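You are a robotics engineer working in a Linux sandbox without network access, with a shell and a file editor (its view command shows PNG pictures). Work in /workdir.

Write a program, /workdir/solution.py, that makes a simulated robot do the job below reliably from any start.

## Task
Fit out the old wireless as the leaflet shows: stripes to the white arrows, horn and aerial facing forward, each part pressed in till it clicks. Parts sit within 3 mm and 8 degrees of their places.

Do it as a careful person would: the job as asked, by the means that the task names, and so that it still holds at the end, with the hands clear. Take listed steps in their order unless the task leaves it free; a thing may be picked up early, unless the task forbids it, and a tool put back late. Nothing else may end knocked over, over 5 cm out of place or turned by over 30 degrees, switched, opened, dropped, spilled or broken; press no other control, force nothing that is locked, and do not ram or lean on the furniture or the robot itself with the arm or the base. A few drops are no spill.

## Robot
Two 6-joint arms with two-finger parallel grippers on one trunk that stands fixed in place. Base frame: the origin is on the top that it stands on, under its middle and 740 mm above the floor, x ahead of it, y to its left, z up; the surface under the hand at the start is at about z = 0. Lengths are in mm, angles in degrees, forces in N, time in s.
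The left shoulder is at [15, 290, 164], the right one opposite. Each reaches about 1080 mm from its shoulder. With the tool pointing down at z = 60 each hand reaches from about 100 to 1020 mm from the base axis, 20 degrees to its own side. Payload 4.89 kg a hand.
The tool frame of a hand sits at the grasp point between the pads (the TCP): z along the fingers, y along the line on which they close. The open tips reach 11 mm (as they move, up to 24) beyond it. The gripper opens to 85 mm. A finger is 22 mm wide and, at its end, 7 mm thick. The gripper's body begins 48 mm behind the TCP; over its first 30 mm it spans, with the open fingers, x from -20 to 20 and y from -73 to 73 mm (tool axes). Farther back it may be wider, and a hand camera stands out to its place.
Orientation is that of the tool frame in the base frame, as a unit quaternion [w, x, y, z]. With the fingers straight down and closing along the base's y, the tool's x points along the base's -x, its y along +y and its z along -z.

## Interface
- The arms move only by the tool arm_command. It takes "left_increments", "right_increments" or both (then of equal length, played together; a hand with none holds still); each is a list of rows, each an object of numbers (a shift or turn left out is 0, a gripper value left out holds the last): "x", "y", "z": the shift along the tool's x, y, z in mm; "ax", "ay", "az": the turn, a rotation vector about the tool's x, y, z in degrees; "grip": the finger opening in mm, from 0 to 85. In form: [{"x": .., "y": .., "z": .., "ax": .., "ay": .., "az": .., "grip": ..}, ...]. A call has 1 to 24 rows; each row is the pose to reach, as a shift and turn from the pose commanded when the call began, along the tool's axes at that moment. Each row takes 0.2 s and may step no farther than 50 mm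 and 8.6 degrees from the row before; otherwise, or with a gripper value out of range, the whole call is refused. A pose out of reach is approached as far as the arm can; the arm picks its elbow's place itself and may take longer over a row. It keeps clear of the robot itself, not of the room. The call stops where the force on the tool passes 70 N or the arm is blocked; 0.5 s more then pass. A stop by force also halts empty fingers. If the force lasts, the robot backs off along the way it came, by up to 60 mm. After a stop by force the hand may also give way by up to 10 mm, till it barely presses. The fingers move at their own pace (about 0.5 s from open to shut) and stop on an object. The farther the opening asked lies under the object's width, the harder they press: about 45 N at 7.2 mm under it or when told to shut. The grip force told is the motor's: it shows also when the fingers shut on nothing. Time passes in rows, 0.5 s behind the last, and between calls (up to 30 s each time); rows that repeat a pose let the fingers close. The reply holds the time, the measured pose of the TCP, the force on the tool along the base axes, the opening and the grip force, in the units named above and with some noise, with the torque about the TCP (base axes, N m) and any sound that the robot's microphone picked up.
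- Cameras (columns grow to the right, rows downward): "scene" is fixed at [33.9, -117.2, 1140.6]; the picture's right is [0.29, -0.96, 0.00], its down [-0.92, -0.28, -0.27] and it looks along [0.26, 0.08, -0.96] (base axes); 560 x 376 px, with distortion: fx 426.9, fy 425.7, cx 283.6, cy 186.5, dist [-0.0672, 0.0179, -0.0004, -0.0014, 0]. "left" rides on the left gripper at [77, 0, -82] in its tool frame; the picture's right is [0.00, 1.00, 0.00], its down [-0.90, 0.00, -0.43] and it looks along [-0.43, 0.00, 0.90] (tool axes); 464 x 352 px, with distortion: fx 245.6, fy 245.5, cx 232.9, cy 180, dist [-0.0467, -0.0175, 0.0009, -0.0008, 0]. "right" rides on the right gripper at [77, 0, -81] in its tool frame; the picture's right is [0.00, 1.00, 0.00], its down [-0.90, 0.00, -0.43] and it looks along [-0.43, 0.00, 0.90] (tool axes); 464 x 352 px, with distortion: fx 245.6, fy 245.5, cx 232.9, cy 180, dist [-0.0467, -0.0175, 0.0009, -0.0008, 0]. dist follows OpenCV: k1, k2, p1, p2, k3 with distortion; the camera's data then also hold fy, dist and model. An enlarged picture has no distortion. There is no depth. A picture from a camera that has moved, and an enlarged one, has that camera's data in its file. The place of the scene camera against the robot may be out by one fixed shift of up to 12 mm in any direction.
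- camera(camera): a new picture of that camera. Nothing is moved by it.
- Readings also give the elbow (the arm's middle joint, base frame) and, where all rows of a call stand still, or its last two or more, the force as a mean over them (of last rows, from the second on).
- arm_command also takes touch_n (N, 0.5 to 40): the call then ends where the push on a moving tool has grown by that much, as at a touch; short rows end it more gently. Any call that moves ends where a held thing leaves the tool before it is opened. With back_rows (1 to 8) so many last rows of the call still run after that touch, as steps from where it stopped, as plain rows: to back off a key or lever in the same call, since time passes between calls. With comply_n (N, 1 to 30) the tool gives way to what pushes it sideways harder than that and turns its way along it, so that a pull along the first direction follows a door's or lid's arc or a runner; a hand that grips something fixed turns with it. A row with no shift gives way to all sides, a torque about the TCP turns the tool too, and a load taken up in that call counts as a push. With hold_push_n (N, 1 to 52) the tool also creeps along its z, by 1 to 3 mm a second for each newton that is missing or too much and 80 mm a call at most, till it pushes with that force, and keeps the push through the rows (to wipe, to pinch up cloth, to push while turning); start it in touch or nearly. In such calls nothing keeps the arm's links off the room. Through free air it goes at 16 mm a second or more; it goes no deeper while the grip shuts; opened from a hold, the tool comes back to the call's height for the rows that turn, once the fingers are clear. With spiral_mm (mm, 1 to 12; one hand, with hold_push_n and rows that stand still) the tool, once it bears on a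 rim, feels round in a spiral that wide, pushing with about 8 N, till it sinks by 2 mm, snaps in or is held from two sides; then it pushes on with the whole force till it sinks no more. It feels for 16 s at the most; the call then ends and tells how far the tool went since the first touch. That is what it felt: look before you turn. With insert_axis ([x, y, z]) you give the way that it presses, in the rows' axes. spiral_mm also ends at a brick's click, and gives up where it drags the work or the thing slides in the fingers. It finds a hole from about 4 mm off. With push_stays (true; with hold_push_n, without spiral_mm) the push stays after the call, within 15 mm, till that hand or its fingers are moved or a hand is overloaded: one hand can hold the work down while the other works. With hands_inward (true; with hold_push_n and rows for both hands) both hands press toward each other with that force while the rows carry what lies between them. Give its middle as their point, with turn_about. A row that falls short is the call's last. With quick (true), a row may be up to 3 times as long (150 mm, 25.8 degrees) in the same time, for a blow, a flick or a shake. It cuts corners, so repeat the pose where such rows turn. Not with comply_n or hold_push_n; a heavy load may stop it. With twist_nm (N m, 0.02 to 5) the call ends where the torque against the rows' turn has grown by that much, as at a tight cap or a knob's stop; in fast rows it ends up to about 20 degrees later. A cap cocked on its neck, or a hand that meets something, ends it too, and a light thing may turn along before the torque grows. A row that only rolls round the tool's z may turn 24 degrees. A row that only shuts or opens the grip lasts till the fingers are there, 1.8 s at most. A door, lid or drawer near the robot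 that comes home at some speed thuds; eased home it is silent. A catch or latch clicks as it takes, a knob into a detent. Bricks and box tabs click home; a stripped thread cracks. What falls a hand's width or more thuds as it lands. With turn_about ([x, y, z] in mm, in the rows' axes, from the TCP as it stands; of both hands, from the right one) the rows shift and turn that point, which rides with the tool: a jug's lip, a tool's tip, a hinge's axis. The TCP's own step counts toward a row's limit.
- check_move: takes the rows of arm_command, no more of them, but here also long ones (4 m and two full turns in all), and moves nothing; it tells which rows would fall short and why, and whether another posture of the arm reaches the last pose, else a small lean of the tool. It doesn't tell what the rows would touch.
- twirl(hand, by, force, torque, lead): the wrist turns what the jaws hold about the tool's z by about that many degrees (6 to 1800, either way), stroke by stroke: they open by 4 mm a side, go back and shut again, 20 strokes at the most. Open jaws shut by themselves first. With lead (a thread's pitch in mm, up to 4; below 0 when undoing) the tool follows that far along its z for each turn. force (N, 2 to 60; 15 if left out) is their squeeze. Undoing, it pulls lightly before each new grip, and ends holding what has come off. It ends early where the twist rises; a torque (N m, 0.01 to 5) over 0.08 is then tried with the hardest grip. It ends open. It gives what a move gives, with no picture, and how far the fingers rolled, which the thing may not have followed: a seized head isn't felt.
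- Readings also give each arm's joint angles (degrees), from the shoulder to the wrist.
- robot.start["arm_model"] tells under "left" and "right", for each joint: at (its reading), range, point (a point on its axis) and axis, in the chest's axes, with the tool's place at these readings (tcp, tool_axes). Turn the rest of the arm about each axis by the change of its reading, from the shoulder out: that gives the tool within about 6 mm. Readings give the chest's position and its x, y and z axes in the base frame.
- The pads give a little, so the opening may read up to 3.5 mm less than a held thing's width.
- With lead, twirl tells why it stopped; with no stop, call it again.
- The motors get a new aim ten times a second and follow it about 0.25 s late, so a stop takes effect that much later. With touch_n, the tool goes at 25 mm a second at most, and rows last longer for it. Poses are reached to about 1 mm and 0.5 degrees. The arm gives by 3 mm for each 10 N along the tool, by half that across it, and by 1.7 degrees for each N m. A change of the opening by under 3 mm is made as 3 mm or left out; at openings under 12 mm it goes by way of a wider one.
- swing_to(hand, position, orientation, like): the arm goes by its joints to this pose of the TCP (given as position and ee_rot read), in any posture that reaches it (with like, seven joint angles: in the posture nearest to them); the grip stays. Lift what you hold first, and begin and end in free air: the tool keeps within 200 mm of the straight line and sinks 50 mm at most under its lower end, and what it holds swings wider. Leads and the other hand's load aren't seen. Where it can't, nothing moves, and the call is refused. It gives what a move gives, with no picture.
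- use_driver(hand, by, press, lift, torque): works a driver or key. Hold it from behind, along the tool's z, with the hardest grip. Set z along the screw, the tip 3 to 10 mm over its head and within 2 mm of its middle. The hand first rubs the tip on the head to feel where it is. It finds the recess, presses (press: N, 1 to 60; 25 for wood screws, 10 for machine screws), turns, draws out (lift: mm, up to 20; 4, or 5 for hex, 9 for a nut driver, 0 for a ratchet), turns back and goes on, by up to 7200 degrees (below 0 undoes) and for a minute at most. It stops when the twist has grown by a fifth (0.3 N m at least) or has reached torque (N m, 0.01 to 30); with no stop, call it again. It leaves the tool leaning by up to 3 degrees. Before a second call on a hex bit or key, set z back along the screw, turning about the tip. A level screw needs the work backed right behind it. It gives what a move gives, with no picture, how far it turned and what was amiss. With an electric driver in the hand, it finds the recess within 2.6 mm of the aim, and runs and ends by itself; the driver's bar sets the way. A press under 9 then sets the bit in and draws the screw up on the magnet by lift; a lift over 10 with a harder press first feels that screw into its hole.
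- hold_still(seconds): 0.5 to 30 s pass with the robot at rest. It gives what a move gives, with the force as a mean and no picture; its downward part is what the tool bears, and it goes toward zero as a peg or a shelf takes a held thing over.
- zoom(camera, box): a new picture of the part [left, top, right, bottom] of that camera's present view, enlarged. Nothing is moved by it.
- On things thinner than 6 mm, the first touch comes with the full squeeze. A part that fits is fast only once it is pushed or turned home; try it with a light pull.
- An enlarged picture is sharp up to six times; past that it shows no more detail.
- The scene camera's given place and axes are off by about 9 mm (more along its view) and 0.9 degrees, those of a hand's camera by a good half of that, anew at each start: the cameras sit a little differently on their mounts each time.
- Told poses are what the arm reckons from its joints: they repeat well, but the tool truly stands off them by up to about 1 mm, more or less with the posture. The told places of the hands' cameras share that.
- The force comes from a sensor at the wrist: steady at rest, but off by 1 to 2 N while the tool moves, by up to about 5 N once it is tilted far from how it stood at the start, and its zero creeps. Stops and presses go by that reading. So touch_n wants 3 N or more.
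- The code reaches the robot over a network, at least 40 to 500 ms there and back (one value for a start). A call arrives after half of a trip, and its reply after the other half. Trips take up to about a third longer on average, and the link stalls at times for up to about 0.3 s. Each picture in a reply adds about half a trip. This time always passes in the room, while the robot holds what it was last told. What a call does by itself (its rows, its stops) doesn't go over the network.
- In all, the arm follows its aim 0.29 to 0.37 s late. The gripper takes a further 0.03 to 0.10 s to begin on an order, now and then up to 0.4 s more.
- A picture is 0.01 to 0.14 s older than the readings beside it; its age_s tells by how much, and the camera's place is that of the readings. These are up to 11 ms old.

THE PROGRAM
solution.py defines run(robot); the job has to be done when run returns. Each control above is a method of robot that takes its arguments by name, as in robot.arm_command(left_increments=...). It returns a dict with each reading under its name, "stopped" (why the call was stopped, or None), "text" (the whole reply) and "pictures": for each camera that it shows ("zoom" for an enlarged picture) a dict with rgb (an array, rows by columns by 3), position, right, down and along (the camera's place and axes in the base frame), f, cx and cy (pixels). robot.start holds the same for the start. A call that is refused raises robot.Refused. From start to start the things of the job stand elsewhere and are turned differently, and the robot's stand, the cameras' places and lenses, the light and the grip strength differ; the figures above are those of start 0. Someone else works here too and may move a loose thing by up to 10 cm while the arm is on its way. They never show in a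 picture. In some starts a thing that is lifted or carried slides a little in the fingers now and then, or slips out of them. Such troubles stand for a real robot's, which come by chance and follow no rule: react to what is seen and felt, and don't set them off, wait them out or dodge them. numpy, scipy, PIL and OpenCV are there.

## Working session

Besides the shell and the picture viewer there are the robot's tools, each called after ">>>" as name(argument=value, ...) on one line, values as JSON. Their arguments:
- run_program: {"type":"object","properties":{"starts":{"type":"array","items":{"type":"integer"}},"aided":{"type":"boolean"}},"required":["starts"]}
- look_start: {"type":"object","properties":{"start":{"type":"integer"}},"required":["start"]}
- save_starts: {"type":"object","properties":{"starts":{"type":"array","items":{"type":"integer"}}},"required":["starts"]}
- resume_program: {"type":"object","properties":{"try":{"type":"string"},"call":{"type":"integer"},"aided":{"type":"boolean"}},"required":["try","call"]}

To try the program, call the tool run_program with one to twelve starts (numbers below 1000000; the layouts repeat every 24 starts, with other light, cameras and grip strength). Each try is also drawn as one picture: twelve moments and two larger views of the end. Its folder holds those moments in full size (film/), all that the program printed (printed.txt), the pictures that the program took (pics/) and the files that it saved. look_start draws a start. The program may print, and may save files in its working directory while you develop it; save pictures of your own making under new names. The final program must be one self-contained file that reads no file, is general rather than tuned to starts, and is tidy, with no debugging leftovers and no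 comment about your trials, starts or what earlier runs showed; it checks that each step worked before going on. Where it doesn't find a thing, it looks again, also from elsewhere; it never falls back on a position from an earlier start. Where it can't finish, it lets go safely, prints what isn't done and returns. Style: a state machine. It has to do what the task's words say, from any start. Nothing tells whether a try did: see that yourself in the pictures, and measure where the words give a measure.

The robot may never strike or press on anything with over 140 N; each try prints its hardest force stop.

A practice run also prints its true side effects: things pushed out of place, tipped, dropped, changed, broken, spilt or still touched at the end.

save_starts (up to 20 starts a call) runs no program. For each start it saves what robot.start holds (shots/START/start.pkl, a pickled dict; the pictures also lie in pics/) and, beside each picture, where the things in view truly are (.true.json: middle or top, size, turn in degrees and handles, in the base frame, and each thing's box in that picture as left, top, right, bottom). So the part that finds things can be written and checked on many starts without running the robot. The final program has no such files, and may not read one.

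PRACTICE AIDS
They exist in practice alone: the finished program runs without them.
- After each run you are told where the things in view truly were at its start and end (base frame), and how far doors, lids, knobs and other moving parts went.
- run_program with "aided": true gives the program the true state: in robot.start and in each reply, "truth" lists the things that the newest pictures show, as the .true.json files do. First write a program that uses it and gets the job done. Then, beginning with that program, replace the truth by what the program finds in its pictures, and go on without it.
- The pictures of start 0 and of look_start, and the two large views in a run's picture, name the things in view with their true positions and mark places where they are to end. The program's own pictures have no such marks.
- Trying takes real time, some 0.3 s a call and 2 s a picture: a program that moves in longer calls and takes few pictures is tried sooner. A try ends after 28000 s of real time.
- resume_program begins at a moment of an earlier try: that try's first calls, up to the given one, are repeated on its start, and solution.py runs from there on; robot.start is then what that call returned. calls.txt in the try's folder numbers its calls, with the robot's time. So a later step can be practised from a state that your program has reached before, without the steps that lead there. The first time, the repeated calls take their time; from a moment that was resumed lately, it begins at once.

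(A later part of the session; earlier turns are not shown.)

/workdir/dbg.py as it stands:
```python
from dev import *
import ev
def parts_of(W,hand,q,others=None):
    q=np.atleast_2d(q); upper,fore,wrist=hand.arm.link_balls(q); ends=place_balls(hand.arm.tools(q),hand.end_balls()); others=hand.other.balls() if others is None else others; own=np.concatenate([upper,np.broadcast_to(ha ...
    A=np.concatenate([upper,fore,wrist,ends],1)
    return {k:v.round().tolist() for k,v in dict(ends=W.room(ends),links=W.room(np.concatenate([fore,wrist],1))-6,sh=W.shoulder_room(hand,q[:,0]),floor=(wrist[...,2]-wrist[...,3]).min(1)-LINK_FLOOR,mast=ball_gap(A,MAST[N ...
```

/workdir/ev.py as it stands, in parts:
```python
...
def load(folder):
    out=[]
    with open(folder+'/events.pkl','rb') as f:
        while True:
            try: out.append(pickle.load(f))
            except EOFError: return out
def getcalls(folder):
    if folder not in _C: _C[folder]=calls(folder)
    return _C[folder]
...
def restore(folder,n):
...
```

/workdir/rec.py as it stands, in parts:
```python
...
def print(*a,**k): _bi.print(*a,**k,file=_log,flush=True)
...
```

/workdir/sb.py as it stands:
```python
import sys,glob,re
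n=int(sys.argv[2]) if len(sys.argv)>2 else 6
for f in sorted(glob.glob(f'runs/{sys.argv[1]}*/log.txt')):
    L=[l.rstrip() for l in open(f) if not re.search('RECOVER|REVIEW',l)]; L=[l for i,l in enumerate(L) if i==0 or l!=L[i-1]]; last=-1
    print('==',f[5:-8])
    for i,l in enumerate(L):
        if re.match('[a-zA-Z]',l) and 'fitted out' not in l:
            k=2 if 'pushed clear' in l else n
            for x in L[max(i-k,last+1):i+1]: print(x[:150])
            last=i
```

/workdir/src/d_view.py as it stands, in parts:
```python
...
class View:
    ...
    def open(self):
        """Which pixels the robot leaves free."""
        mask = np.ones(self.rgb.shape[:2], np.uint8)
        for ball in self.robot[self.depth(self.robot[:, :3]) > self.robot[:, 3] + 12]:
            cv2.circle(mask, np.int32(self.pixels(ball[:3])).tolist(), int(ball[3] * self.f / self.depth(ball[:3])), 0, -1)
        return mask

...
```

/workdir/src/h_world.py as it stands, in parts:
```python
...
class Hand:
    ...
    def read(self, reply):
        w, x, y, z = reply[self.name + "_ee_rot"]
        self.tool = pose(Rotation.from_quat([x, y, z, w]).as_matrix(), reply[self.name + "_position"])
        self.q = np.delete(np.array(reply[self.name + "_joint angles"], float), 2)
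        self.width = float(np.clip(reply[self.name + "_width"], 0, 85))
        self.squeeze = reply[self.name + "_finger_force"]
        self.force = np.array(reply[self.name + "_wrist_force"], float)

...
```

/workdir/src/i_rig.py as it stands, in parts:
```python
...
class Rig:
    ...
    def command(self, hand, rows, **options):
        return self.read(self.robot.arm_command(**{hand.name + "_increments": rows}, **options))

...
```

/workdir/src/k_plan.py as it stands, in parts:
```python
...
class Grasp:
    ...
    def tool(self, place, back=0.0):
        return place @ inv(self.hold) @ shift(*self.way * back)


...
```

```bash
cd /workdir && grep -n "" runs/019_start14/log.txt | sed -n '/horn/,$p' | awk -F: '$1>0' | tail -175 | cut -d: -f2- | cut -c1-170 | grep -v "^   \[.*\] \(find\|own marks\)" | tail -150
```

```text
   [504] last look d[ 0.2 -0.2  0.3] r[-0.  -0.1 -0.1] 
     [508] stop:  the held thing left the tool [[-0.1, -1.0, -1.9]]
horn: it did not come up with the hand
[510 1174s] RECOVER 
[511 1176s] REVIEW 
[518 1189s] EXAMINE horn
   [523] study horn q0.77 at [245. 441.  33.] 
[523 1200s] PICK left site 0 depth 13 cost 7.2 lean 21 open 45 w 22.4
   [526] last look d[ 0.2 -0.1  0. ] r[-0.1 -0.2  0.1] 
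   [531] track 1v q0.67  d[ 0.3 -0.   0.8] r[0.2 0.2 0.6] 
[531 1216s] HAND_OVER right site 2 depth 10 cost 4.6 lean 30 open 32 w 33.9
   [537] track 2v q0.76  d[-0.4 -0.5 -0.9] r[-0.  -0.6 -0. ] 
   [543] track 1v q0.68  d[-0.1  1.2  0.4] r[0.4 1.2 0.1] 
[543 1242s] CARRY right site 2 depth 9 cost 4.4 lean 31 open 26 w 24.4
   [548] set True [-0.4 -0.2 -0.3] -0.03
   [550] set True [ 0.3 -0.3  0. ] -0.05
   [555] track 2v q0.58  d[-0.7  1.2 -0.8] r[3.2 2.1 1.8] 
[555 1265s] PRESS 
     [557] stop:  touch [[-1.0, 0.5, -0.1]]
   [557] height 21.3 off [0.6 0.3] w 24.4
   [557] height 21.3 off [0.6 0.3] w 24.4
     [558] the right tool went since the first touch: [2.7, -0.4, -3.8]
   [558] height 17.2 off [5.2 1.6] w 24.4
   [558] height 17.2 off [5.2 1.6] w 24.4
horn: it did not go into its socket
[558 1290s] RECOVER 
[561 1295s] SCRUTINISE 
   [566] track 2v q0.70  d[ 0.8 -1.5  2.7] r[-2.6  0.1  0.9] 
[566 1305s] CARRY right site 2 depth 8 cost 5.5 lean 32 open 26 w 24.4
   [569] set True [ 0.2  0.2 -0.2] -0.01
   [571] set True [ 0.1 -0.6 -0. ] 0.15
   [576] track 2v q0.62  d[-1.3  1.   0. ] r[ 1.2  1.6 -0. ] 
[576 1338s] PRESS 
     [578] stop:  touch [[-1.3, -0.6, 0.5]]
   [578] height 21.1 off [-0.2 -0.1] w 24.4
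   [578] height 21.1 off [-0.2 -0.1] w 24.4
     [579] stop:  it sank and bears again, or is held from two sides [[-1.0, -0.1, 0.5]]
     [579] the right tool went since the first touch: [4.3, 1.6, -26.9]
   [579] height -1.4 off [ 4.8 -7.1] w 24.1
   [582] height -46.4 off [ 5.2 -6.8] w 24.1
   [585] check q0.03 d[-1.8 -0.2 -0.2] r[ 0.5 -0.5 -1.8] 
     [586] heard: thud
   [589] study horn q0.20 at [163. 158. 218.] 
   [589] check q0.06 d[-0.9 -2.1 -0.1] r[-0.9 -2.4  3.5] 
horn: it does not sit right in its socket
[589 1382s] RECOVER 
[590 1391s] EXAMINE horn
   [596] study horn q0.37 at [182. 171. 112.] 
[596 1415s] PICK right site 1 depth 5 cost 5.5 lean 6 open 31 w 30.0
   [599] last look d[ 0.5 -2.5  1.9] r[ 0.3 -1.6  0.4] 
horn: the fingers did not get hold of it
[604 1445s] RECOVER 
[605 1446s] REVIEW 
[613 1463s] EXAMINE horn
   [620] study horn q0.44 at [184. 172. 106.] 
[620 1499s] PICK right site 1 depth 5 cost 5.5 lean 16 open 31 w 30.8
   [626] last look d[-0.5 -2.9 -0. ] r[-0.9  0.2  0.5] 
horn: the fingers did not get hold of it
[631 1537s] RECOVER 
[632 1538s] REVIEW 
[639 1549s] EXAMINE horn
   [644] study horn q0.47 at [185. 171. 104.] 
[644 1568s] PICK right site 1 depth 5 cost 5.5 lean 15 open 31 w 30.8
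   [648] last look d[-0.3  1.1 -0.7] r[ 0.3  0.2 -0. ] 
horn: the fingers did not get hold of it
[653 1603s] RECOVER 
[654 1604s] REVIEW 
[660 1620s] EXAMINE horn
   [664] study horn q0.43 at [184. 170. 104.] 
[664 1633s] PICK right site 1 depth 5 cost 5.6 lean 31 open 31 w 31.1
   [667] last look d[-0.8 -0.5 -0.9] r[-0.4  1.1 -0.1] 
horn: the fingers did not get hold of it
[672 1664s] RECOVER 
[673 1665s] REVIEW 
   [688] study horn q0.22 at [188. 139.  35.] 
   [694] study horn q0.19 at [226. 108. 168.] 
   [703] study horn q0.29 at [198. 175. 100.] 
   [710] study horn q0.20 at [159. 154. 105.] 
[710 1817s] EXAMINE horn
   [716] study horn q0.40 at [184. 171. 101.] 
[716 1850s] PICK right site 1 depth 5 cost 5.6 lean 1 open 31 w 30.8
   [720] last look d[ 0.5  1.4 -1.4] r[ 0.1 -0.4  0.4] 
horn: the fingers did not get hold of it
[725 1884s] RECOVER 
[726 1885s] REVIEW 
   [737] study horn q0.73 at [185. 235.  67.] 
[737 1922s] EXAMINE horn
   [743] study horn q0.73 at [185. 235.  67.] 
[743 1938s] PICK right site 0 depth 13 cost 3.5 lean 4 open 45 w 31.1
   [746] last look d[ 0.4 -0.8  0.4] r[0.1 0.  0.1] 
   [751] track 1v q0.60  d[-0.1 -0.4 -1.1] r[-0.4 -0.1  0.1] 
[751 1957s] CARRY right site 0 depth 15 cost 2.9 lean 59 open 37 w 33.9
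   [754] set True [-0.3 -0.4  0.1] -0.01
   [756] set True [0.3 0.  0.1] -0.02
   [760] track 2v q0.76  d[-0.  -0.8 -0.3] r[-0.2 -0.5 -0.2] 
[760 1973s] PRESS 
     [764] stop:  touch [[-1.5, -1.8, 1.1]]
   [764] height 3.3 off [-0.  0.] w 33.9
   [764] height 3.3 off [-0.  0.] w 33.9
   [764] height 3.3 off [-0.  0.] w 33.9
     [765] heard: snap
   [769] check q0.62 d[ 0.1 -0.1  1.7] r[ 0.  -0.8  0.4] 
[769 1995s] EXAMINE aerial
   [773] study aerial q0.52 at [ 429. -250.  109.] 
[773 2005s] PICK left site 0 depth 10 cost 0.7 lean 0 open 23 w 40.9
   [776] last look d[-0.   0.6 -0.5] r[ 0.1 -0.  -0.1] 
   [781] track 1v q0.41  d[ 0.4 -0.1 -0. ] r[-0.1 -0.3 -0.3] 
[781 2030s] CARRY left site 0 depth 10 cost 0.5 lean 0 open 15 w 8.1
   [783] set True [0.4 1.1 0.1] 0.08
   [785] set True [-0.3  0.1  0.3] -0.0
aerial: there is no place to look from
[786 2047s] RECOVER 
[788 2082s] SCRUTINISE 
aerial: there is no place to look from
[790 2092s] RECOVER 
[793 2127s] SCRUTINISE 
aerial: there is no place to look from
[794 2127s] RECOVER 
[797 2170s] SCRUTINISE 
aerial: there is no place to look from
[798 2170s] RECOVER 
[801 2212s] SCRUTINISE 
aerial: there is no place to look from
[802 2212s] RECOVER 
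[805 2255s] SCRUTINISE 
     [810] stop:  the force on the tool passed its limit at 72 N (the readings are from after the stop) [[-2.8, 8.6, 3.8]]
     [811] stop:  the held thing left the tool [[-1.0, -1.6, -0.9]]
aerial: there is no place to look from
[811 2308s] RECOVER 
[814 2312s] SCRUTINISE 
   [821] track 2v q0.54  d[-0.6  0.3  0.7] r[ 0.   0.4 -0.1] 
[821 2367s] CARRY left site 0 depth 10 cost 0.5 lean 0 open 15 w 8.1
   [823] set False [0. 0. 0.] -0.0
   [827] track 2v q0.54  d[ 0.   0.  -0.1] r[0.1 0.2 0.3] 
   [832] relocate set [-13.2 -69.   -0. ]
[832 2388s] CARRY left site 0 depth 10 cost 0.5 lean 0 open 15 w 8.1
   [835] set True [ 0.9 -0.1 -0.1] -0.09
   [840] track 2v q0.50  d[-0.1  0.6  0.2] r[ 0.2 -0.  -0.2] 
[840 2406s] PRESS 
     [842] stop:  touch [[-0.4, -1.0, -1.2]]
   [842] height 1.0 off [-0.2  0.8] w 8.1
   [842] height 1.0 off [-0.2  0.8] w 8.1
   [842] height 1.0 off [-0.2  0.8] w 8.1
     [843] heard: snap
   [847] check q0.31 d[ 0.5 -0.1 -0.8] r[ 0.1 -0.3  0.3] 
   [851] study aerial q0.51 at [371.  27. 167.] 
   [851] check q0.50 d[ 0.  -0.2 -1. ] r[ 0.2  0.  -0.2] 
[851 2428s] FINISH 
[853 2447s] REPORT 
The wireless is fitted out.
```

```bash
cd /workdir && python cl.py 019_start14 765 814 | cut -c1-210; ls runs/019_start14/film; tail -5 runs/019_start14/printed.txt | cut -c1-300
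```

```text
765 r 6  {'hold_push_n': 30.0} t1989 [152.8, 140.2, 116.0] yaw162.6 lean59.2 F [-0.4, -4.2, 27.9] w 33.9 50.0  ['heard: snap']
766 r 6  {'hold_push_n': 2.0} t1991 [152.8, 140.0, 116.0] yaw162.6 lean59.0 F [-2.2, 1.3, 0.5] w 33.9 49.7  
767 r 1 {'grip': 39.9} {} t1992 [152.8, 140.0, 116.0] yaw162.6 lean58.5 F [-1.6, -0.7, -0.3] w 39.5 0.1  
768 r 11  {'touch_n': 20} t1995 [167.2, 184.7, 144.0] yaw162.7 lean58.5 F [-1.0, -0.9, -0.3] w 39.5 0.0  
769 camera right 
770 l 16  {} t2000 [401.5, -229.1, 397.2] yaw-130.1 lean24.8 F [-1.5, -0.3, 0.4] w 40.9 0.1  
771 zoom left 
772 l 18  {} t2005 [470.1, -178.4, 259.0] yaw-29.9 lean40.3 F [-0.4, -1.7, -1.7] w 40.9 0.0  
773 zoom left 
774 l 1 {'grip': 23.0} {} t2011 [470.0, -178.5, 259.0] yaw-30.1 lean40.3 F [-0.4, -1.4, -1.6] w 22.7 0.1  
775 l 15  {} t2020 [429.1, -250.4, 250.7] yaw20.6 lean0.4 F [-0.5, -0.8, -0.8] w 22.7 0.0  
776 zoom left 
777 l 4  {'touch_n': 8} t2022 [429.4, -249.1, 236.6] yaw20.6 lean0.1 F [-0.5, -0.4, -0.5] w 22.7 0.0  
778 l 10  {'touch_n': 7} t2025 [429.2, -249.4, 194.8] yaw20.1 lean0.0 F [-0.2, -0.3, -0.8] w 22.7 0.0  
779 l 1 {'grip': 0.0} {} t2026 [429.2, -249.4, 195.0] yaw20.1 lean0.0 F [-0.1, 0.0, -0.7] w 8.1 50.0  
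780 l 11  {'touch_n': 40} t2030 [429.7, -249.5, 250.0] yaw20.1 lean0.0 F [-0.6, -0.3, -1.7] w 8.1 49.9  
781 zoom left 
782 l 12  {} t2039 [412.6, 46.6, 374.3] yaw73.2 lean0.5 F [-0.5, -0.5, -1.8] w 8.1 49.8  
783 camera left 
784 l 5  {} t2047 [412.4, 48.3, 286.1] yaw73.2 lean0.5 F [-0.5, -0.3, -1.4] w 8.1 50.3  
785 camera left 
786 zoom left 
787 hold_still t2079 
788 r 7  {'touch_n': 40} t2082 [167.1, 184.5, 178.8] yaw162.7 lean58.5 F [-0.7, -1.4, -0.5] w 39.5 0.0  
789 l 11  {} t2092 [399.9, -0.4, 300.2] yaw89.5 lean10.1 F [-0.5, -0.8, -1.3] w 8.1 49.4  
790 zoom left 
791 hold_still t2124 
792 r 7  {'touch_n': 40} t2126 [166.9, 185.0, 211.2] yaw162.7 lean58.5 F [-1.4, -0.9, -1.3] w 39.5 0.0  
793 hold_still t2127 
794 zoom left 
795 hold_still t2168 
796 r 7  {'touch_n': 40} t2169 [166.9, 185.0, 211.1] yaw162.7 lean58.5 F [-1.2, -0.8, -1.4] w 39.5 0.2  
797 hold_still t2170 
798 zoom left 
799 hold_still t2210 
800 r 7  {'touch_n': 40} t2211 [166.9, 185.0, 211.1] yaw162.7 lean58.5 F [-1.4, -0.4, -1.1] w 39.5 0.1  
801 hold_still t2212 
802 zoom left 
803 hold_still t2253 
804 r 7  {'touch_n': 40} t2254 [166.9, 185.0, 211.1] yaw162.7 lean58.5 F [-1.3, -0.8, -1.1] w 39.5 0.0  
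805 hold_still t2255 
806 zoom left 
807 r 24  {} t2296 [166.9, 184.0, 211.7] yaw162.7 lean58.9 F [-0.5, -1.3, -0.5] w 39.5 0.0  
808 r 24  {} t2301 [86.5, 126.9, 219.4] yaw154.7 lean77.8 F [7.3, -0.9, -2.5] w 40.3 3.8  
809 r 24  {} t2304 [62.0, 46.3, 208.1] yaw166.9 lean77.7 F [31.4, 30.5, 29.0] w 44.8 25.0  
810 r 17  {} t2306 [90.6, 70.9, 212.9] yaw136.9 lean70.9 F [-2.8, 8.6, 3.8] w 41.7 16.1 stopped in row 9 (right hand): the force on the tool passed its limit at 72 N (the reading 
811 r 4  {'touch_n': 20} t2308 [90.8, 68.6, 226.5] yaw135.7 lean70.0 F [-1.0, -1.6, -0.9] w 40.0 0.1 stopped in row 4 (right hand): the held thing left the tool; the commanded pose is now the 
812 hold_still t2309 
813 r 7  {'touch_n': 40} t2311 [90.9, 69.0, 242.5] yaw135.7 lean70.1 F [-1.1, -1.1, -1.5] w 40.0 0.0  
814 hold_still t2312 
00_0s.png
01_54s.png
02_93s.png
03_191s.png
04_368s.png
05_578s.png
06_797s.png
07_1096s.png
08_1361s.png
09_1695s.png
10_1995s.png
11_2447s.png
MB 781 cpu 1471 sim 2447.3 calls 853 setbacks [1, 0, 0, 0, 0, 0, 0, 0, 0, 0, 8, 6] fitted 12
```

```bash
cd /workdir && cat src/l_sight.py
```

```text
# ---------------------------------------------------------------- looking at the parts

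SURE, PROBABLE, LIKELY = 0.42, 0.33, 0.2
CLEAR_STRIPE = 0.5
CELLS = [np.array([x, side * y, 25.0]) for side in (1, -1) for x, y in ((240, 240), (440, 220), (440, 430), (240, 430))]
FAR_CELLS = [np.array([x, y, 25.0]) for x, y in ((560, 330), (540, 60), (330, 0), (200, 0), (540, -330))]
SLIPS = np.array([shift(x, 0, z) @ turn(Y, a) for x in (-10, -5, 0, 5, 10) for z in (-6, 0, 6, 12) for a in range(-90, 91, 6)])


def from_side(direction, target):
    """Rates camera poses by how squarely they look at a side of the target that faces in this direction."""
    return lambda cameras: 3 * unit(cameras[:, :3, 3] - target) @ direction


class Sight:
    """Finds the things on the table and follows them, in the hand too."""

    def __init__(self, rig, wireless, cloths):
        self.rig, self.world, self.set, self.cloths = rig, rig.world, wireless, cloths
        self.close_views, self.fitted, self.fitted_shape = [], [], None

    def free_hands(self):
        return [hand for hand in self.rig.hands if not hand.load]

    def sweep(self, cells, passes=2, distance=380):
        """Pictures of each cell of the table from above, from another side in each pass."""
        views = [[] for _ in cells]
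        for first in range(0, len(cells), 4):
            for k in range(passes):
                for cell, seen in list(zip(cells, views))[first:first + 4][::(-1) ** k]:
                    whim = slant(self.world.dice.uniform(0, 360), 8)
                    seen.append(self.rig.seek_view(self.free_hands(), cell, 150, distance, overhead(seen, cell, whim), core=100))
        return sum(views, [])

    def sweep_round(self, point):
        return self.sweep([np.array([*np.clip(point[:2], (200, -480), (600, 480)), 30.0])], 3, 340)

    def view_of(self, part, place, hands, worth):
        middle, radius = apply(place, part.shape.middle), part.shape.reach + 14
        blockers = [(shape, at) for shape, at in self.world.standing([part]) if shape.distance(apply(inv(at), middle)) < 220]
        foot = part.shape.skin_at[np.abs(part.shape.skin_at[:, 2] - part.plunge - 7) < 7]
        probes = apply(place, np.concatenate([part.shape.skin_at[::len(part.shape.skin_at) // 10], foot[::len(foot) // 6]]))
        return self.rig.seek_view(hands, middle, radius, 190 + 0.6 * radius, worth, 0.7 * radius, probes, blockers + self.cloths.beside(part, place))

    def study(self, part, place):
        """Looks closely at a part that should lie at this place; gives where it is and how sure that is."""
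        views, others, middle = [], self.world.standing([part]), apply(place, part.shape.middle)

        def measure(views):
            fits = [rematch(part, place, views, others, (6, 3.5, 2, 1.5))]
            if fits[0][1] < SURE + 0.1:
                leads = search(part, views, self.world, middle[:2] - 45, middle[:2] + 45, max(middle[2] + 20, 60))[:2]
                fits += [match(part, lead, views, others, (3, 1.5)) for lead, _ in leads]
            return max(((at, quality * at_rest(part, at, self.world), views) for at, quality in fits), key=lambda f: f[1])

        views.append(self.view_of(part, place, self.free_hands(), overhead([], middle)))
        views.append(self.view_of(part, place, self.free_hands(), novelty(views, middle)))
        best = measure(views)
        if LIKELY < best[1] < SURE:
            # Something may hide it from one side.
            worst = min(views, key=lambda view: agreement(part.shape, best[0], [view], others))
            away = from_side(unit((middle - worst.eye) * (1, 1, 0)) / 4, middle)
            last = self.view_of(part, place, self.free_hands(), lambda cameras: novelty(views, middle)(cameras) + away(cameras))
            best = max(best, measure([view for view in views if view is not worst] + [last]), key=lambda f: f[1])
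        self.close_views = best[2]
        return surfaced(part, best[0], self.world), best[1]

    def seek_stripe(self, part, place, views, hands):
        """Adds views of a valve till its stripe is clear, and gives the place turned to it, or else to the side that can't be seen."""
        others, tried = self.world.standing([part]), []
        while True:
            place, stripe, seen = find_stripe(part.shape, place, views, others)
            part.doubt = 0 if stripe > CLEAR_STRIPE else UNKNOWN
            if not part.doubt and seen[0] > 0.6:
                return place
            base, normals = apply(place, (0, 0, 26)), slant(AROUND - 90, 90) @ place[:3, :3].T
            wanted = 1 / (0.4 + ndimage.uniform_filter1d(seen, 25, mode="wrap")) + 3 * (stripe > 0.35) * (AROUND == 0)
            wanted *= (normals[:, 2] > -0.35) * np.all([angle(normals, normal) > 40 for normal in tried], 0)
            if len(tried) == 3 or not wanted.any():
                return place @ turn(Z, AROUND[ndimage.uniform_filter1d(seen, 45, mode="wrap").argmin()]) if part.doubt else place
            tried.append(normals[wanted.argmax()])
            views.append(self.view_of(part, place, hands, from_side(unit(tried[-1] + 0.3 * Z), base)))

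    def find(self, part, views, low=TABLE[0], high=TABLE[1], top=60.0, count=6):
        """Places the part by the first lead from these views that is sure or that a close look bears out."""
        tested = []
        for place, quality in search(part, views, self.world, low, high, top, count):
            middle = apply(place, part.shape.middle)
            if quality < 0.1 or len(tested) == 4:
                break
            if all(np.linalg.norm(middle - other) > 25 for other in tested):
                tested.append(middle)
                if quality < SURE + 0.16 or part.kind == "horn":
                    place, quality = self.study(part, place)
                if quality > (SURE if part.setbacks < 3 else PROBABLE):
                    part.place = place
                    return True
        return False

    def find_near(self, part, point):
        """Searches the table and the set's top round a point."""
        low, high = np.clip((point[:2] - 170, point[:2] + 170), *TABLE)
        return self.find(part, self.sweep_round(point), low, high, 130.0, 10)

    def fittings(self):
        """The fitted parts as one shape in the set's frame, or None."""
        parts = [thing for thing in self.world.things if isinstance(thing, Part) and thing.seat is not None]
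        if parts != self.fitted:
            pieces = [(colour, apply(part.seat, rings)) for part in parts for colour, rings in part.shape.pieces if colour != "other"]
            self.fitted, self.fitted_shape = parts, Shape(pieces, 2.0) if parts else None
        return self.fitted_shape

    def set_in(self, view, place=None):
        """Where the set seems to stand in this view, by its marks or else by the parts on it; None if neither show."""
        place, loads = self.set.place if place is None else place, [(h.load.shape, h.tool @ h.hold) for h in self.rig.hands if h.load]
        blockers = self.world.standing([self.set]) + loads
        seen, spots = settle_set([view], place, blockers, (6, 6, 0.7, 0.0005, 0.0005, 0.03), 3.5)
        if len(spots[0]) >= 5 or not self.fittings():
            return seen if len(spots[0]) >= 5 else None
        blockers = [(self.set.shape, place), *loads]
        seen, edges = fit(self.fittings(), place, [view], blockers, (7, 4, 2.5), (4, 4, 0.7, 0.03, 0.03, 0.7), wobbles=[0.05])
        return seen if edges * np.sqrt(agreement(self.fittings(), seen, [view], blockers)) > PROBABLE else None

    def put_set(self, place):
        self.set.place = place
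        for part in self.world.things:
            if isinstance(part, Part) and part.seat is not None:
                part.place = place @ part.seat

    def follow_set(self, hand):
        """Puts the set where the hand's camera shows it; tells whether it does."""
        seen = self.set_in(self.rig.look(hand))
        if seen is not None:
            self.put_set(seen)
        return seen is not None

    def relocate_set(self):
        """Looks at the set from above, and takes its new place if it has been moved."""
        views = self.sweep([self.set.place[:3, 3]])
        guesses = [self.set.place, flat_set(search_set(views[0])[0])]
        if self.fittings():
            places = np.array([shift(*at) @ self.set.place @ turn(Z, yaw) for at in level_grid((-108, -108), (109, 109), 0, 9.0).reshape(-1, 3) for yaw in range(-24, 25, 4)])
            guesses.append(places[cover(self.fittings(), places, views).argmax()])
        for guess in guesses:
            seen = [place for place in (self.set_in(view, guess) for view in views) if place is not None]
            if seen:
                return self.put_set(flat_set(seen[0])) if gap(seen[0], self.set.place)[0] > 4 else None
        return None

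    def own_view(self, hand, part, place):
        return self.rig.look(hand, apply(place, part.shape.middle), part.shape.reach + 14)

    def side_view(self, hand, views, front=0.7):
        """A view of the hand's load by the other camera, from a new side, set right by the set's marks if it shows them."""
        part, place = hand.load, hand.tool @ hand.hold
        middle = apply(place, part.shape.middle)

        def worth(cameras):
            sights = unit(cameras[:, :3, 3] - middle)
            across = np.min([np.linalg.norm(np.cross(sights, unit(view.eye - middle)), axis=1) for view in views], 0)
            value = 3 * across + 2 * np.minimum(np.abs(sights @ hand.tool[:3, 1]), 0.75) - 1.5 * np.abs(sights @ place[:3, 2])
            return value - front * (part.kind == "valve") * sights @ place[:3, 1]

        view = self.view_of(part, place, [hand.other], worth)
        seen = self.set_in(self.rig.look(hand.other))
        if seen is not None:
            view.correct(self.set.place @ inv(seen))
        return view

    def track(self, hand, views, caution=0.001):
        """Measures how the load sits in the hand; gives how sure that is.

        Only two views or more can tell that it has slid or swung between the fingers; each degree takes some proof."""
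        part, guess, others = hand.load, hand.tool @ hand.hold, self.world.standing()
        pivot = hand.tool @ shift(*apply(hand.hold, hand.site.at))

        def refit(start, sway=(4, 0.8, 4, 4, 8, 4)):
            return match(part, start, views, others, (5, 3, 2, 1.5), sway=sway, about=pivot, wobbles=[view.wobble(hand) for view in views])

        if len(views) == 1:
            place, quality = refit(guess, (2, 0.6, 2, 2, 3, 2))
        else:
            place, quality = refit(guess)
            slips = pivot @ SLIPS @ inv(pivot) @ guess
            starts = list(slips[np.argsort(-cover(part.shape, slips, views))[:16:4]])
            if part.kind == "horn":
                starts.append(rematch(part, place, views, others, (5, 3))[0])
            if part.kind == "coil":
                ring = shift(*part.keys[0][1])
                starts += [place @ ring @ turn(Y, swing) @ inv(ring) for swing in (-45, -30, -15, 15, 30, 45)]
            other, better = max(map(refit, starts), key=lambda f: f[1] - min(caution * gap(f[0], place)[1], 0.15))
            if better > quality + 0.04 + min(caution * gap(other, place)[1], 0.15):
                place, quality = other, better
        if quality > LIKELY:
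            if part.kind == "valve" and part.doubt < UNKNOWN:
                turned, stripe, seen = find_stripe(part.shape, place, views, others, 30)
                if stripe > CLEAR_STRIPE and seen[0] > 0.2:
                    place, part.doubt = turned, 0
                elif np.roll(seen, 15)[:31].min() > 0.5:
                    part.doubt = UNKNOWN
            hand.hold = inv(hand.tool) @ place
        return quality
```

```bash
cd /workdir && export OMP_NUM_THREADS=1 OPENBLAS_NUM_THREADS=1 && cat > t61.py <<'E'
from ev import *
from dbg import parts_of
f='runs/019_start14'; S=pickle.load(open(f+'/states.pkl','rb')); print([k for k in S if k>745])
C=getcalls(f)
for n in (760,769,786,788,793,805):
    F=restore(f,n); W=F.world; h=F.rig.hands[1]
    print(n,h.q.round(),h.tool[:3,3].round(),parts_of(W,h,h.q))
for n in (764,767,768,788,792,796,808,809,810):
    h.read(C[n][2]); print(n,h.q.round(),parts_of(W,h,h.q)); 
for n in (788,792,796): print(C[n][2]['text'][:400])
print(h.arm.range)
E
python t61.py; sed -n 60,120p src/g_arm.py
```

```text
[750, 751, 769, 780, 781, 786, 788, 790, 793, 794, 797, 798, 801, 802, 805, 811, 814, 821, 832, 851]

    def _plane(self, j1):
        h = self.side * np.radians(j1)
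        return np.stack([np.cos(h), np.sin(h), 0 * h], -1), np.stack([-np.sin(h), np.cos(h), 0 * h], -1)

    def _chain(self, q):
        ahead, across = self._plane(q[:, 0])
        j2, j4, j5, j6, j7 = np.radians(q[:, 1:].T)[..., None]
        elbow = self.base + UPPER_ARM * (np.sin(j2) * ahead + np.cos(j2) * Z)
        wrist = elbow + FOREARM * (np.sin(j2 + j4) * ahead + np.cos(j2 + j4) * Z)
        axis = np.cos(j2 + j4 - j5) * ahead - np.sin(j2 + j4 - j5) * Z
        out = self.side * across
        z = np.cos(j6) * out + np.sin(j6) * np.cross(across, axis)
        x = -np.cos(j7) * axis - self.side * np.sin(j7) * np.cross(z, axis)
        return out, elbow, wrist, axis, x, z

    def tools(self, q):
        out, _, wrist, axis, x, z = self._chain(np.atleast_2d(q))
        t = np.tile(np.eye(4), (len(x), 1, 1))
        t[:, :3] = np.stack([x, np.cross(z, x), z, wrist + WRIST_OUT * out + WRIST_AHEAD * axis + HAND * z], -1)
        return t

    def joints(self, tools):
        """Joint vectors for a stack of tool poses, and which of them can be reached."""
        tools = np.reshape(tools, (-1, 4, 4))
        x, z = tools[:, :3, 0], tools[:, :3, 2]
        centre = tools[:, :3, 3] - HAND * z - self.base
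        radius = np.hypot(centre[:, 0], centre[:, 1])
        j1 = wrap(np.degrees(self.side * np.arctan2(centre[:, 1], centre[:, 0]) - np.arcsin(WRIST_OUT / np.maximum(radius, WRIST_OUT))))
        ahead, across = self._plane(j1)
        axis = unit(np.cross(z, across))
        wrist = centre - WRIST_AHEAD * axis
        a, b = (wrist * ahead).sum(1), wrist[:, 2]
        j4 = np.arccos(np.clip((a * a + b * b - UPPER_ARM ** 2 - FOREARM ** 2) / (2 * UPPER_ARM * FOREARM), -1, 1))
        j2 = np.arctan2(a, b) - np.arctan2(FOREARM * np.sin(j4), UPPER_ARM + FOREARM * np.cos(j4))
        j5 = j2 + j4 - np.arctan2(-axis[:, 2], (axis * ahead).sum(1))
        j6 = np.arccos(np.clip(self.side * (z * across).sum(1), -1, 1))
        j7 = np.arctan2(-self.side * (x * np.cross(z, axis)).sum(1), -(x * axis).sum(1))
        q = np.column_stack([j1, *np.degrees([j2, j4, j5, j6, j7])])
        q[:, 3] = wrap(q[:, 3] - 100) + 100
        return q, self.allows(q)

    def allows(self, q):
        """Which postures lie within the joints' ranges and away from the singular ones."""
        j2, j4, j5 = np.radians(q[:, 1:4].T)
        ahead = UPPER_ARM * np.sin(j2) + FOREARM * np.sin(j2 + j4) + WRIST_AHEAD * np.cos(j2 + j4 - j5)
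        return ((q >= self.range[:, 0]) & (q <= self.range[:, 1])).all(1) & (q[:, 2] > 18) & (ahead > 100)

    def link_balls(self, q):
        """The links as three stacks of balls: shoulder and upper arm, forearm, wrist."""
        out, elbow, wrist, axis, _, z = self._chain(np.atleast_2d(q))
        centre = wrist + WRIST_OUT * out + WRIST_AHEAD * axis
        upper = [(self.base + o * out, 63) for o in (30, 75, 118, 158)] + [(elbow + o * out, 62) for o in (25, 85, 145)]
        upper += [(self.base + (elbow - self.base) * s + SHOULDER_OUT * out, 54) for s in np.linspace(0.14, 0.74, 6)]
        upper += [(self.base + (elbow - self.base) * s + 158 * out, 75) for s in (0.81, 0.92, 1.02)]
        fore = [(elbow + (wrist - elbow) * s + 7 * out, 46) for s in np.linspace(0.15, 0.88, 7)]
        hand = [(wrist + o * out, 48) for o in (-5, 65, WRIST_OUT)] + [(centre - o * axis, 48) for o in (120, 50, 0)]
        hand += [(centre + o * z, 46) for o in (-22, 45)]
        return [np.stack([np.c_[p, np.full(len(p), r)] for p, r in group], 1) for group in (upper, fore, hand)]Traceback (most recent call last):
  File "/workdir/t61.py", line 6, in <module>
    F=restore(f,n); W=F.world; h=F.rig.hands[1]
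  File "/workdir/ev.py", line 42, in restore
    st=int(folder.split('start')[1]); S=pickle.load(open(folder+'/states.pkl','rb'))[n]; C=getcalls(folder); robot=Fake(st%24 if st%24<12 else 0)
                                        ~~~~~~~~~~~~~~~~~~~~~~~~~~~~~~~~~~~~~~~~~~~~^^^
KeyError: 760
```

View /workdir/runs/019_start14/film/10_1995s.png

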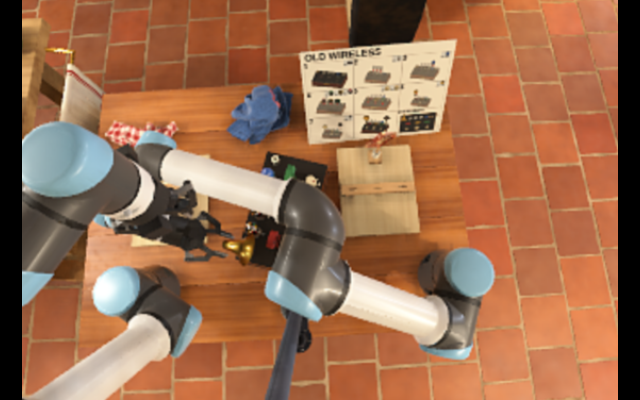

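```bash
cd /workdir && export OMP_NUM_THREADS=1 OPENBLAS_NUM_THREADS=1 && sed -i 's/for n in (760,769/for n in (769/' t61.py && python t61.py 2>&1 | cut -c1-330
```

```text
[750, 751, 769, 780, 781, 786, 788, 790, 793, 794, 797, 798, 801, 802, 805, 811, 814, 821, 832, 851]
769 [69. 59. 35. 36. 93. -2.] [167. 185. 144.] {'ends': [16.0], 'links': [24.0], 'sh': [150.0], 'floor': [106.0], 'mast': [5.0], 'col': [61.0], 'other': [61.0], 'own': [189.0], 'fore': [85.0], 'allows': [1.0]}
786 [69. 59. 35. 36. 93. -2.] [167. 185. 144.] {'ends': [17.0], 'links': [24.0], 'sh': [150.0], 'floor': [106.0], 'mast': [5.0], 'col': [61.0], 'other': [9.0], 'own': [189.0], 'fore': [85.0], 'allows': [1.0]}
788 [69. 59. 30. 30. 93. -2.] [167. 184. 179.] {'ends': [9.0], 'links': [24.0], 'sh': [150.0], 'floor': [141.0], 'mast': [5.0], 'col': [74.0], 'other': [9.0], 'own': [177.0], 'fore': [80.0], 'allows': [1.0]}
793 [69. 60. 24. 25. 93. -2.] [167. 185. 211.] {'ends': [11.0], 'links': [24.0], 'sh': [150.0], 'floor': [173.0], 'mast': [4.0], 'col': [85.0], 'other': [14.0], 'own': [166.0], 'fore': [74.0], 'allows': [1.0]}
805 [69. 60. 24. 25. 93. -2.] [167. 185. 211.] {'ends': [11.0], 'links': [24.0], 'sh': [150.0], 'floor': [173.0], 'mast': [4.0], 'col': [85.0], 'other': [14.0], 'own': [166.0], 'fore': [74.0], 'allows': [1.0]}
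764 [68. 51. 54. 46. 93. -2.] {'ends': [1.0], 'links': [24.0], 'sh': [150.0], 'floor': [78.0], 'mast': [22.0], 'col': [58.0], 'other': [12.0], 'own': [218.0], 'fore': [97.0], 'allows': [1.0]}
767 [68. 51. 54. 47. 93. -2.] {'ends': [4.0], 'links': [24.0], 'sh': [150.0], 'floor': [78.0], 'mast': [23.0], 'col': [58.0], 'other': [13.0], 'own': [219.0], 'fore': [98.0], 'allows': [1.0]}
768 [69. 59. 35. 36. 93. -2.] {'ends': [17.0], 'links': [24.0], 'sh': [150.0], 'floor': [106.0], 'mast': [5.0], 'col': [61.0], 'other': [16.0], 'own': [189.0], 'fore': [85.0], 'allows': [1.0]}
788 [69. 59. 30. 30. 93. -2.] {'ends': [9.0], 'links': [24.0], 'sh': [150.0], 'floor': [141.0], 'mast': [5.0], 'col': [74.0], 'other': [14.0], 'own': [177.0], 'fore': [80.0], 'allows': [1.0]}
792 [69. 60. 24. 25. 93. -2.] {'ends': [11.0], 'links': [24.0], 'sh': [150.0], 'floor': [173.0], 'mast': [4.0], 'col': [85.0], 'other': [14.0], 'own': [166.0], 'fore': [74.0], 'allows': [1.0]}
796 [69. 60. 24. 25. 93. -2.] {'ends': [11.0], 'links': [24.0], 'sh': [150.0], 'floor': [173.0], 'mast': [4.0], 'col': [85.0], 'other': [14.0], 'own': [166.0], 'fore': [74.0], 'allows': [1.0]}
808 [70. 55. 41. 18. 84.  1.] {'ends': [-7.0], 'links': [24.0], 'sh': [150.0], 'floor': [121.0], 'mast': [4.0], 'col': [48.0], 'other': [28.0], 'own': [151.0], 'fore': [88.0], 'allows': [1.0]}
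809 [77. 44. 64. 29. 97. 30.] {'ends': [1.0], 'links': [24.0], 'sh': [150.0], 'floor': [108.0], 'mast': [9.0], 'col': [21.0], 'other': [-6.0], 'own': [183.0], 'fore': [89.0], 'allows': [1.0]}
810 [70. 42. 61. 32. 89. 52.] {'ends': [-12.0], 'links': [24.0], 'sh': [150.0], 'floor': [136.0], 'mast': [33.0], 'col': [80.0], 'other': [28.0], 'own': [198.0], 'fore': [102.0], 'allows': [1.0]}
time_s: 2081.7
left_position: [412.3, 48.3, 286.1]
left_ee_rot: [-0.004, 0.146, 0.989, 0.002]
left_wrist_force: [-0.3, -0.8, -1.7]
left_torque: [0.12, -0.06, 0.0]
left_width: 8.1
left_finger_force: 50.2
left_joint angles: [31.4, 1.3, 0.0, 97.5, 98.2, 90.1, 14.6]
left_elbow: [64.1, 409.0, 589.0]
right_position: [167.1, 184.5, 178.8]
right_ee_rot: [-0.395, -0.518, 0.702, -0.288]
right_wrist_force: [
time_s: 2125.9
left_position: [400.0, -0.5, 300.3]
left_ee_rot: [0.001, 0.004, 0.996, -0.088]
left_wrist_force: [-0.4, -0.8, -1.7]
left_torque: [0.11, -0.1, 0.01]
left_width: 8.1
left_finger_force: 50.0
left_joint angles: [32.8, 0.4, 0.0, 98.4, 104.5, 81.6, 32.8]
left_elbow: [59.1, 411.7, 588.9]
right_position: [166.9, 185.0, 211.2]
right_ee_rot: [-0.395, -0.518, 0.702, -0.288]
right_wrist_force: 
time_s: 2168.6
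left_position: [400.0, -0.5, 300.3]
left_ee_rot: [0.001, 0.004, 0.996, -0.088]
left_wrist_force: [-0.6, -1.0, -1.6]
left_torque: [0.14, -0.1, 0.03]
left_width: 8.1
left_finger_force: 49.9
left_joint angles: [32.8, 0.4, 0.0, 98.4, 104.5, 81.6, 32.8]
left_elbow: [59.1, 411.7, 588.9]
right_position: [166.9, 185.0, 211.1]
right_ee_rot: [-0.395, -0.518, 0.702, -0.288]
right_wrist_force: 
[[-166.  166.]
 [ -91.  108.]
 [   6.  160.]
 [ -62.  269.]
 [  24.  156.]
 [-171.  171.]]
```

```bash
cd /workdir && python - <<'E'
from ev import *
C=getcalls('runs/019_start14')
for n in (768,788,792,796,807,808,809):
    t=C[n][2]['text']; print(n,[l[:400] for l in t.splitlines() if not l.startswith(('left_','right_','time_s','chest'))], C[n][2]['stopped'])
for n in (807,808):
    print([ [round(v) for v in r.values()] for r in C[n][1]['right_increments'][::4]])
import glob,re,collections
cnt=collections.Counter()
for f in sorted(glob.glob('runs/01[789]_start*')):
    try: C=getcalls(f)
    except Exception as e: continue
    for k,(n,kw,r) in enumerate(C):
        for l in r.get('text','').splitlines():
            if not l.startswith(('left_','right_','time_s','chest')) and n=='arm_command' and not l.startswith(('heard','stopped')): cnt[(re.sub(r'[-\d.]+','#',l)[:230])]+=1
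for k,v in cnt.most_common(12): print(v,k)
E
```

```text
768 ["right joints allow a turn about the tool's z of: [170.0, -170.0]"] None
788 ["right joints allow a turn about the tool's z of: [170.0, -170.0]"] None
792 ['right hand out of reach, approached as far as the arm can: row 6 (row 6: the arm would meet the other arm; short by 4.0 mm and 0.0 degrees)', "right joints allow a turn about the tool's z of: [170.0, -170.0]"] None
796 ['right hand out of reach, approached as far as the arm can: row 1 (row 1: the arm would meet the other arm; short by 6.0 mm and 0.0 degrees)', "right joints allow a turn about the tool's z of: [170.0, -170.0]"] None
807 ['right hand out of reach, approached as far as the arm can: row 1 (row 1: the arm would meet the other arm; short by 11.0 mm and 2.0 degrees)', "right joints allow a turn about the tool's z of: [170.0, -170.0]"] None
808 ["right joints allow a turn about the tool's z of: [70.0, -170.0]"] None
809 ['right hand out of reach, approached as far as the arm can: row 6 (row 6: the arm would meet the other arm; short by 5.0 mm and 2.0 degrees)', "right joints allow a turn about the tool's z of: [140.0, -200.0]"] None
[[10, -3, 6, 2, 1, -1], [31, -10, 5, 4, 3, -3], [43, -23, 8, 2, 6, -3], [67, -28, 16, 4, 16, -6], [87, -30, 16, 3, 20, -7], [109, -30, 19, 8, 22, -5]]
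[[0, 0, 0, 0, 0, 0], [4, -15, 24, 5, 6, 2], [9, 2, 29, 4, 8, -1], [17, 3, 46, 3, 9, -1], [26, 32, 47, -1, 15, 3], [39, 49, 55, -4, 16, 3]]
5500 left joints allow a turn about the tool's z of: [#, #]
3941 right joints allow a turn about the tool's z of: [#, #]
79 the left tool went since the first touch: [#, #, #]
28 the right tool went since the first touch: [#, #, #]
26 stops so far: #, the hardest at # N
7 right hand out of reach, approached as far as the arm can: row # (row #: the arm would meet the other arm; short by # mm and # degrees)
2 left hand out of reach, approached as far as the arm can: row # (row #: the arm would meet the robot's body; short by # mm and # degrees)
2 right hand out of reach, approached as far as the arm can: row # (row #: the arm would meet the robot's body; short by # mm and # degrees)
```

```bash
cd /workdir && grep -l check_move runs/*/calls.txt runs/*/solution.py 2>/dev/null | head; cat rec.py | head -60; cat offline.py | head -70
```

```text
runs/011_start0/calls.txt
runs/009_start0/solution.py
runs/010_start0/solution.py
runs/011_start0/solution.py
import pickle as _pk, time as _tm, traceback as _tb, base64 as _b64
import builtins as _bi
_log=open('log.txt','w')
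def print(*a,**k): _bi.print(*a,**k,file=_log,flush=True)
np.set_printoptions(suppress=True,precision=1,linewidth=200)
class _Rec:
    def __init__(s,robot):
        s._r=robot; s.start=robot.start; s.Refused=robot.Refused; s._f=open('calls.pkl','wb'); s.n=globals().get('RESUME_N',0) if robot.start.get('time_s',0)>1 else 0; s._put('start',{},robot.start); s.t=robot.start.get('time_s',0); s.truth=[]
    def _put(s,name,kw,r):
        r=dict(r); r['pictures']={k:dict(v,rgb=cv2.imencode('.png',v['rgb'])[1].tobytes()) for k,v in r.get('pictures',{}).items()}
        _pk.dump((name,kw,r),s._f); s._f.flush()
    def __getattr__(s,name):
        def call(**kw):
            r=getattr(s._r,name)(**kw); s.n+=1; s.t=r.get('time_s',s.t); s._put(name,kw,r); s.truth=r.get('truth') or s.truth
            st=r.get('stopped')
            if st: print(f'     [{s.n}] stop:',st.split(':',1)[-1].split(';')[0][:110].replace('the force on the tool changed by as much as was asked','touch'),[r[h+'_wrist_force'] for h in('left','right') if h+'_increments' in kw])
            for l in r['text'].split('\n'):
                if l.startswith('heard') or 'first touch' in l: print(f'     [{s.n}]',l[:200])
            return r
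        return call
_ev=open('events.pkl','wb')
def _event(name,part,views,before,after,q):
    _pk.dump(dict(name=name,n=REC.n,part=part.name,before=before,after=after,q=q,others=[(t.name,t.place) for t in FIT.world.things if t.place is not None and t is not part and t.opaque],
        views=[dict(n=v.n,place=v.place,f=v.f,centre=v.centre,robot=v.robot,hand=v.hand.name,gains=v.hand.gains) for v in views]),_ev); _ev.flush()
def _wrap(cls,name):
    def deco(f):
        old=getattr(cls,name); setattr(cls,name,lambda s,*a,**k: f(old,s,*a,**k))
    return deco
def _d(a,b,part):
    m=shift(*part.shape.middle); d=inv(a@m)@b@m; return f"d{d[:3,3]} r{Rotation.from_matrix(d[:3,:3]).as_rotvec(degrees=True)}"
def _true(part,place):
    c=apply(place,part.shape.middle); T=[t for t in REC.truth if part.kind in t['name'] and 'board' not in t['name'] and 'centre' in t]
    if not T: return ''
    t=min(T,key=lambda t:np.linalg.norm(c-t['centre'])); return f"err{c-t['centre']} tilt {angle(place[:3,2],Z):.0f}/{t['tilt']} yaw {heading(place[:3,0]):.0f}/{t['yaw']:.0f}"
@_wrap(Rig,'look')
def _(old,s,*a,**k): v=old(s,*a,**k); v.n=REC.n; return v
@_wrap(Sight,'study')
def _(old,s,part,place,*a,**k):
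    r=old(s,part,place,*a,**k); _event('study',part,s.close_views,place,*r); print(f'   [{REC.n}] study {part.name} q{r[1]:.2f} at',apply(r[0],part.shape.middle).round(),_true(part,r[0])); return r
@_wrap(Sight,'seek_stripe')
def _(old,s,part,place,views,*a,**k):
    r=old(s,part,place,views,*a,**k); _event('stripe',part,views,place,r,part.doubt); print(f'   [{REC.n}] stripe doubt {part.doubt} views {len(views)} elev {90-angle(-r[:3,1],Z):.0f}'); return r
@_wrap(Sight,'find')
def _(old,s,part,*a,**k):
    r=old(s,part,*a,**k); print(f'   [{REC.n}] find {part.name}',part.middle.round() if r else None); return r
@_wrap(Sight,'track')
def _(old,s,hand,views,*a,**k):
    b=hand.tool@hand.hold; q=old(s,hand,views,*a,**k); p=hand.tool@hand.hold; _event('track',hand.load,views,b,p,q)
    print(f'   [{REC.n}] track {len(views)}v q{q:.2f}',f'doubt {hand.load.doubt}' if hand.load.kind=='valve' else '',_d(b,p,hand.load),_true(hand.load,p)); return q
@_wrap(Sight,'follow_set')
def _(old,s,hand):
    b=s.set.place; r=old(s,hand); d=inv(b)@s.set.place; print(f'   [{REC.n}] set',r,d[:3,3],round(heading(d[:3,0]),2)); return r
@_wrap(Fitter,'last_look')
def _(old,s,hand):
    b=s.part.place; old(s,hand); print(f'   [{REC.n}] last look',_d(b,s.part.place,s.part),_true(s.part,s.part.place))
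@_wrap(Fitter,'height')
def _(old,s,hand): r=old(s,hand); print(f'   [{REC.n}] height {r:.1f} off',(inv(s.seat())@hand.tool@hand.hold)[:2,3],'w',hand.width); return r
@_wrap(Sight,'relocate_set')
def _(old,s):
    b=s.set.place; old(s); d=inv(b)@s.set.place; print(f'   [{REC.n}] relocate set',d[:3,3])
# kinematic stand-in for the robot: blank pictures, exact moves
from dev import *
class Fake:
    class Refused(Exception): pass
    def __init__(s,st):
        s.start=pickle.load(open(f'shots/{st}/start.pkl','rb')); s.r=dict(s.start); s.r['pictures']={}; s.h={n:Hand(n,s.start) for n in('left','right')}; s.t=0;s.n=0
        for h in s.h.values(): h.read(s.start)
    def reply(s):
        for n,h in s.h.items():
            x,y,z,w=Rotation.from_matrix(h.tool[:3,:3]).as_quat(); s.r[n+'_ee_rot']=[w,x,y,z]; s.r[n+'_position']=list(h.tool[:3,3]); s.r[n+'_joint angles']=list(np.insert(h.arm.joints(h.tool)[0][0],2,0)); s.r[n+'_width']=h.width
        s.r['time_s']=s.t; s.n+=1; return dict(s.r)
    def arm_command(s,**kw):
        for n,h in s.h.items():
            rows=kw.get(n+'_increments')
            if not rows: continue
            assert len(rows)<=24; P=[np.eye(4)]+[nudge(np.array([r.get(k,0) for k in('x','y','z','ax','ay','az')])*[1,1,1,*[np.pi/180]*3]) for r in rows]
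            for a,b in zip(P,P[1:]): g=gap(a,b); assert g[0]<50 and g[1]<8.6,g
            h.tool=h.tool@P[-1]; h.width=rows[-1].get('grip',h.width); s.t+=.2*len(rows)+.8
        return s.reply()
    def hold_still(s,seconds): s.t+=seconds; return s.reply()
    def camera(s,camera):
        T=s.h[camera].tool@CAMERA; return dict(pictures={camera:dict(s.start['pictures'][camera],position=T[:3,3],along=T[:3,2],down=T[:3,1])})
    def zoom(s,camera,box): assert min(box)>=0 and box[2]<=464 and box[3]<=352,box; return dict(pictures={'zoom':s.camera(camera)['pictures'][camera]})
if __name__=='__main__':
  for st in(1,6):
    robot=Fake(st); world=World([]); rig=Rig(robot,world)
    world.things+=[Thing('unseen',Shape([block('other',(120,520),(-560,560),(0,212))],8.0),np.eye(4)),Thing('leaflet',leaflet_shape(620),np.eye(4))]
    c=np.array([310,20,72.]); t=time.time()
    v=rig.seek_view(rig.hands,c,290,380,overhead([],c),core=120); print(v.hand.name,v.eye,robot.t,time.time()-t)
    for h in rig.hands:
        vs=[]
        for k in range(6):
            t=time.time(); vs.append(rig.seek_view([h],c,150,290,novelty(vs,c),core=110)); v=vs[-1]; print(h.name,v.eye,h.q.round(),apply(inv(v.place),c).round(),round(robot.t),round(time.time()-t,1))
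    for hand in rig.hands:
        s=-hand.arm.side; cells=[np.array([x,s*y,25.]) for x,y in((240,240),(440,220),(440,430),(240,430))]
        V=[[] for c in cells]
        for k in range(2):
            for c,vs in list(zip(cells,V))[::1-2*k]:
                t=time.time(); vs.append(rig.seek_view(rig.hands,c,150,380,overhead(vs,c),core=100)); v=vs[-1]; print(v.hand.name,c,v.eye,round(robot.t),round(time.time()-t,1))
```

```bash
cd /workdir && for s in 13 15 19; do python sb.py 019_start$s 5 | cut -c1-170; done
```

```text
== 019_start13
[140 413s] PUSH
   [143] last look d[ 0.2 -0.2  0.5] r[ 0.7 -0.1  0. ]
radio valve: it had to be pushed clear first
== 019_start15
[125 396s] CARRY right site 0 depth 17 cost 2.1 lean 46 open 40 w 34.4
   [127] set True [ 0.1 -0.   0.2] 0.07
   [129] set True [-0.  -0.7 -0.4] -0.22
   [134] track 2v q0.56 doubt 180 d[-0.  -0.3 -0.1] r[ 0.4 -0.2 -0.1]
   [137] track 3v q0.60 doubt 180 d[ 0.3 -0.1 -0. ] r[ 0.2 -0.3 -0.8]
radio valve: it cannot be made out in the hand
[580 1566s] PRESS
     [582] stop:  touch [[0.2, -0.4, 0.8]]
   [582] height 19.2 off [-0.7  0.6] w 8.0
     [583] the left tool went since the first touch: [-1.0, 0.5, -0.4]
   [583] height 18.8 off [-1.5  1.4] w 8.0
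aerial: it did not go into its socket
== 019_start19
[158 455s] PUSH
   [162] last look d[-0.1 -0.2 -0.5] r[ 0.4  0.2 -0. ]
radio valve: it had to be pushed clear first
[265 741s] PUSH
   [271] last look d[ 0.7  0.2 -0.8] r[ 0.9 -0.1 -0. ]
radio valve: it had to be pushed clear first
[288 796s] PUSH
   [292] last look d[0.3 0.3 0.2] r[ 0.4  0.  -0. ]
radio valve: it had to be pushed clear first
   [615] track 1v q0.67  d[-0.2 -0.2  1.3] r[ 0.7 -0.4  0.3]
[615 1551s] HAND_OVER left site 2 depth 10 cost 4.6 lean 23 open 32 w 33.8
   [622] track 2v q0.67  d[ 0.3 -0.3 -1.1] r[-0.6  0.1 -0.1]
   [628] track 1v q0.56  d[-0.1  0.5 -0.4] r[-0.1  0.3  0. ]
[628 1579s] LAY_DOWN
horn: it had to be laid down to be taken anew
```

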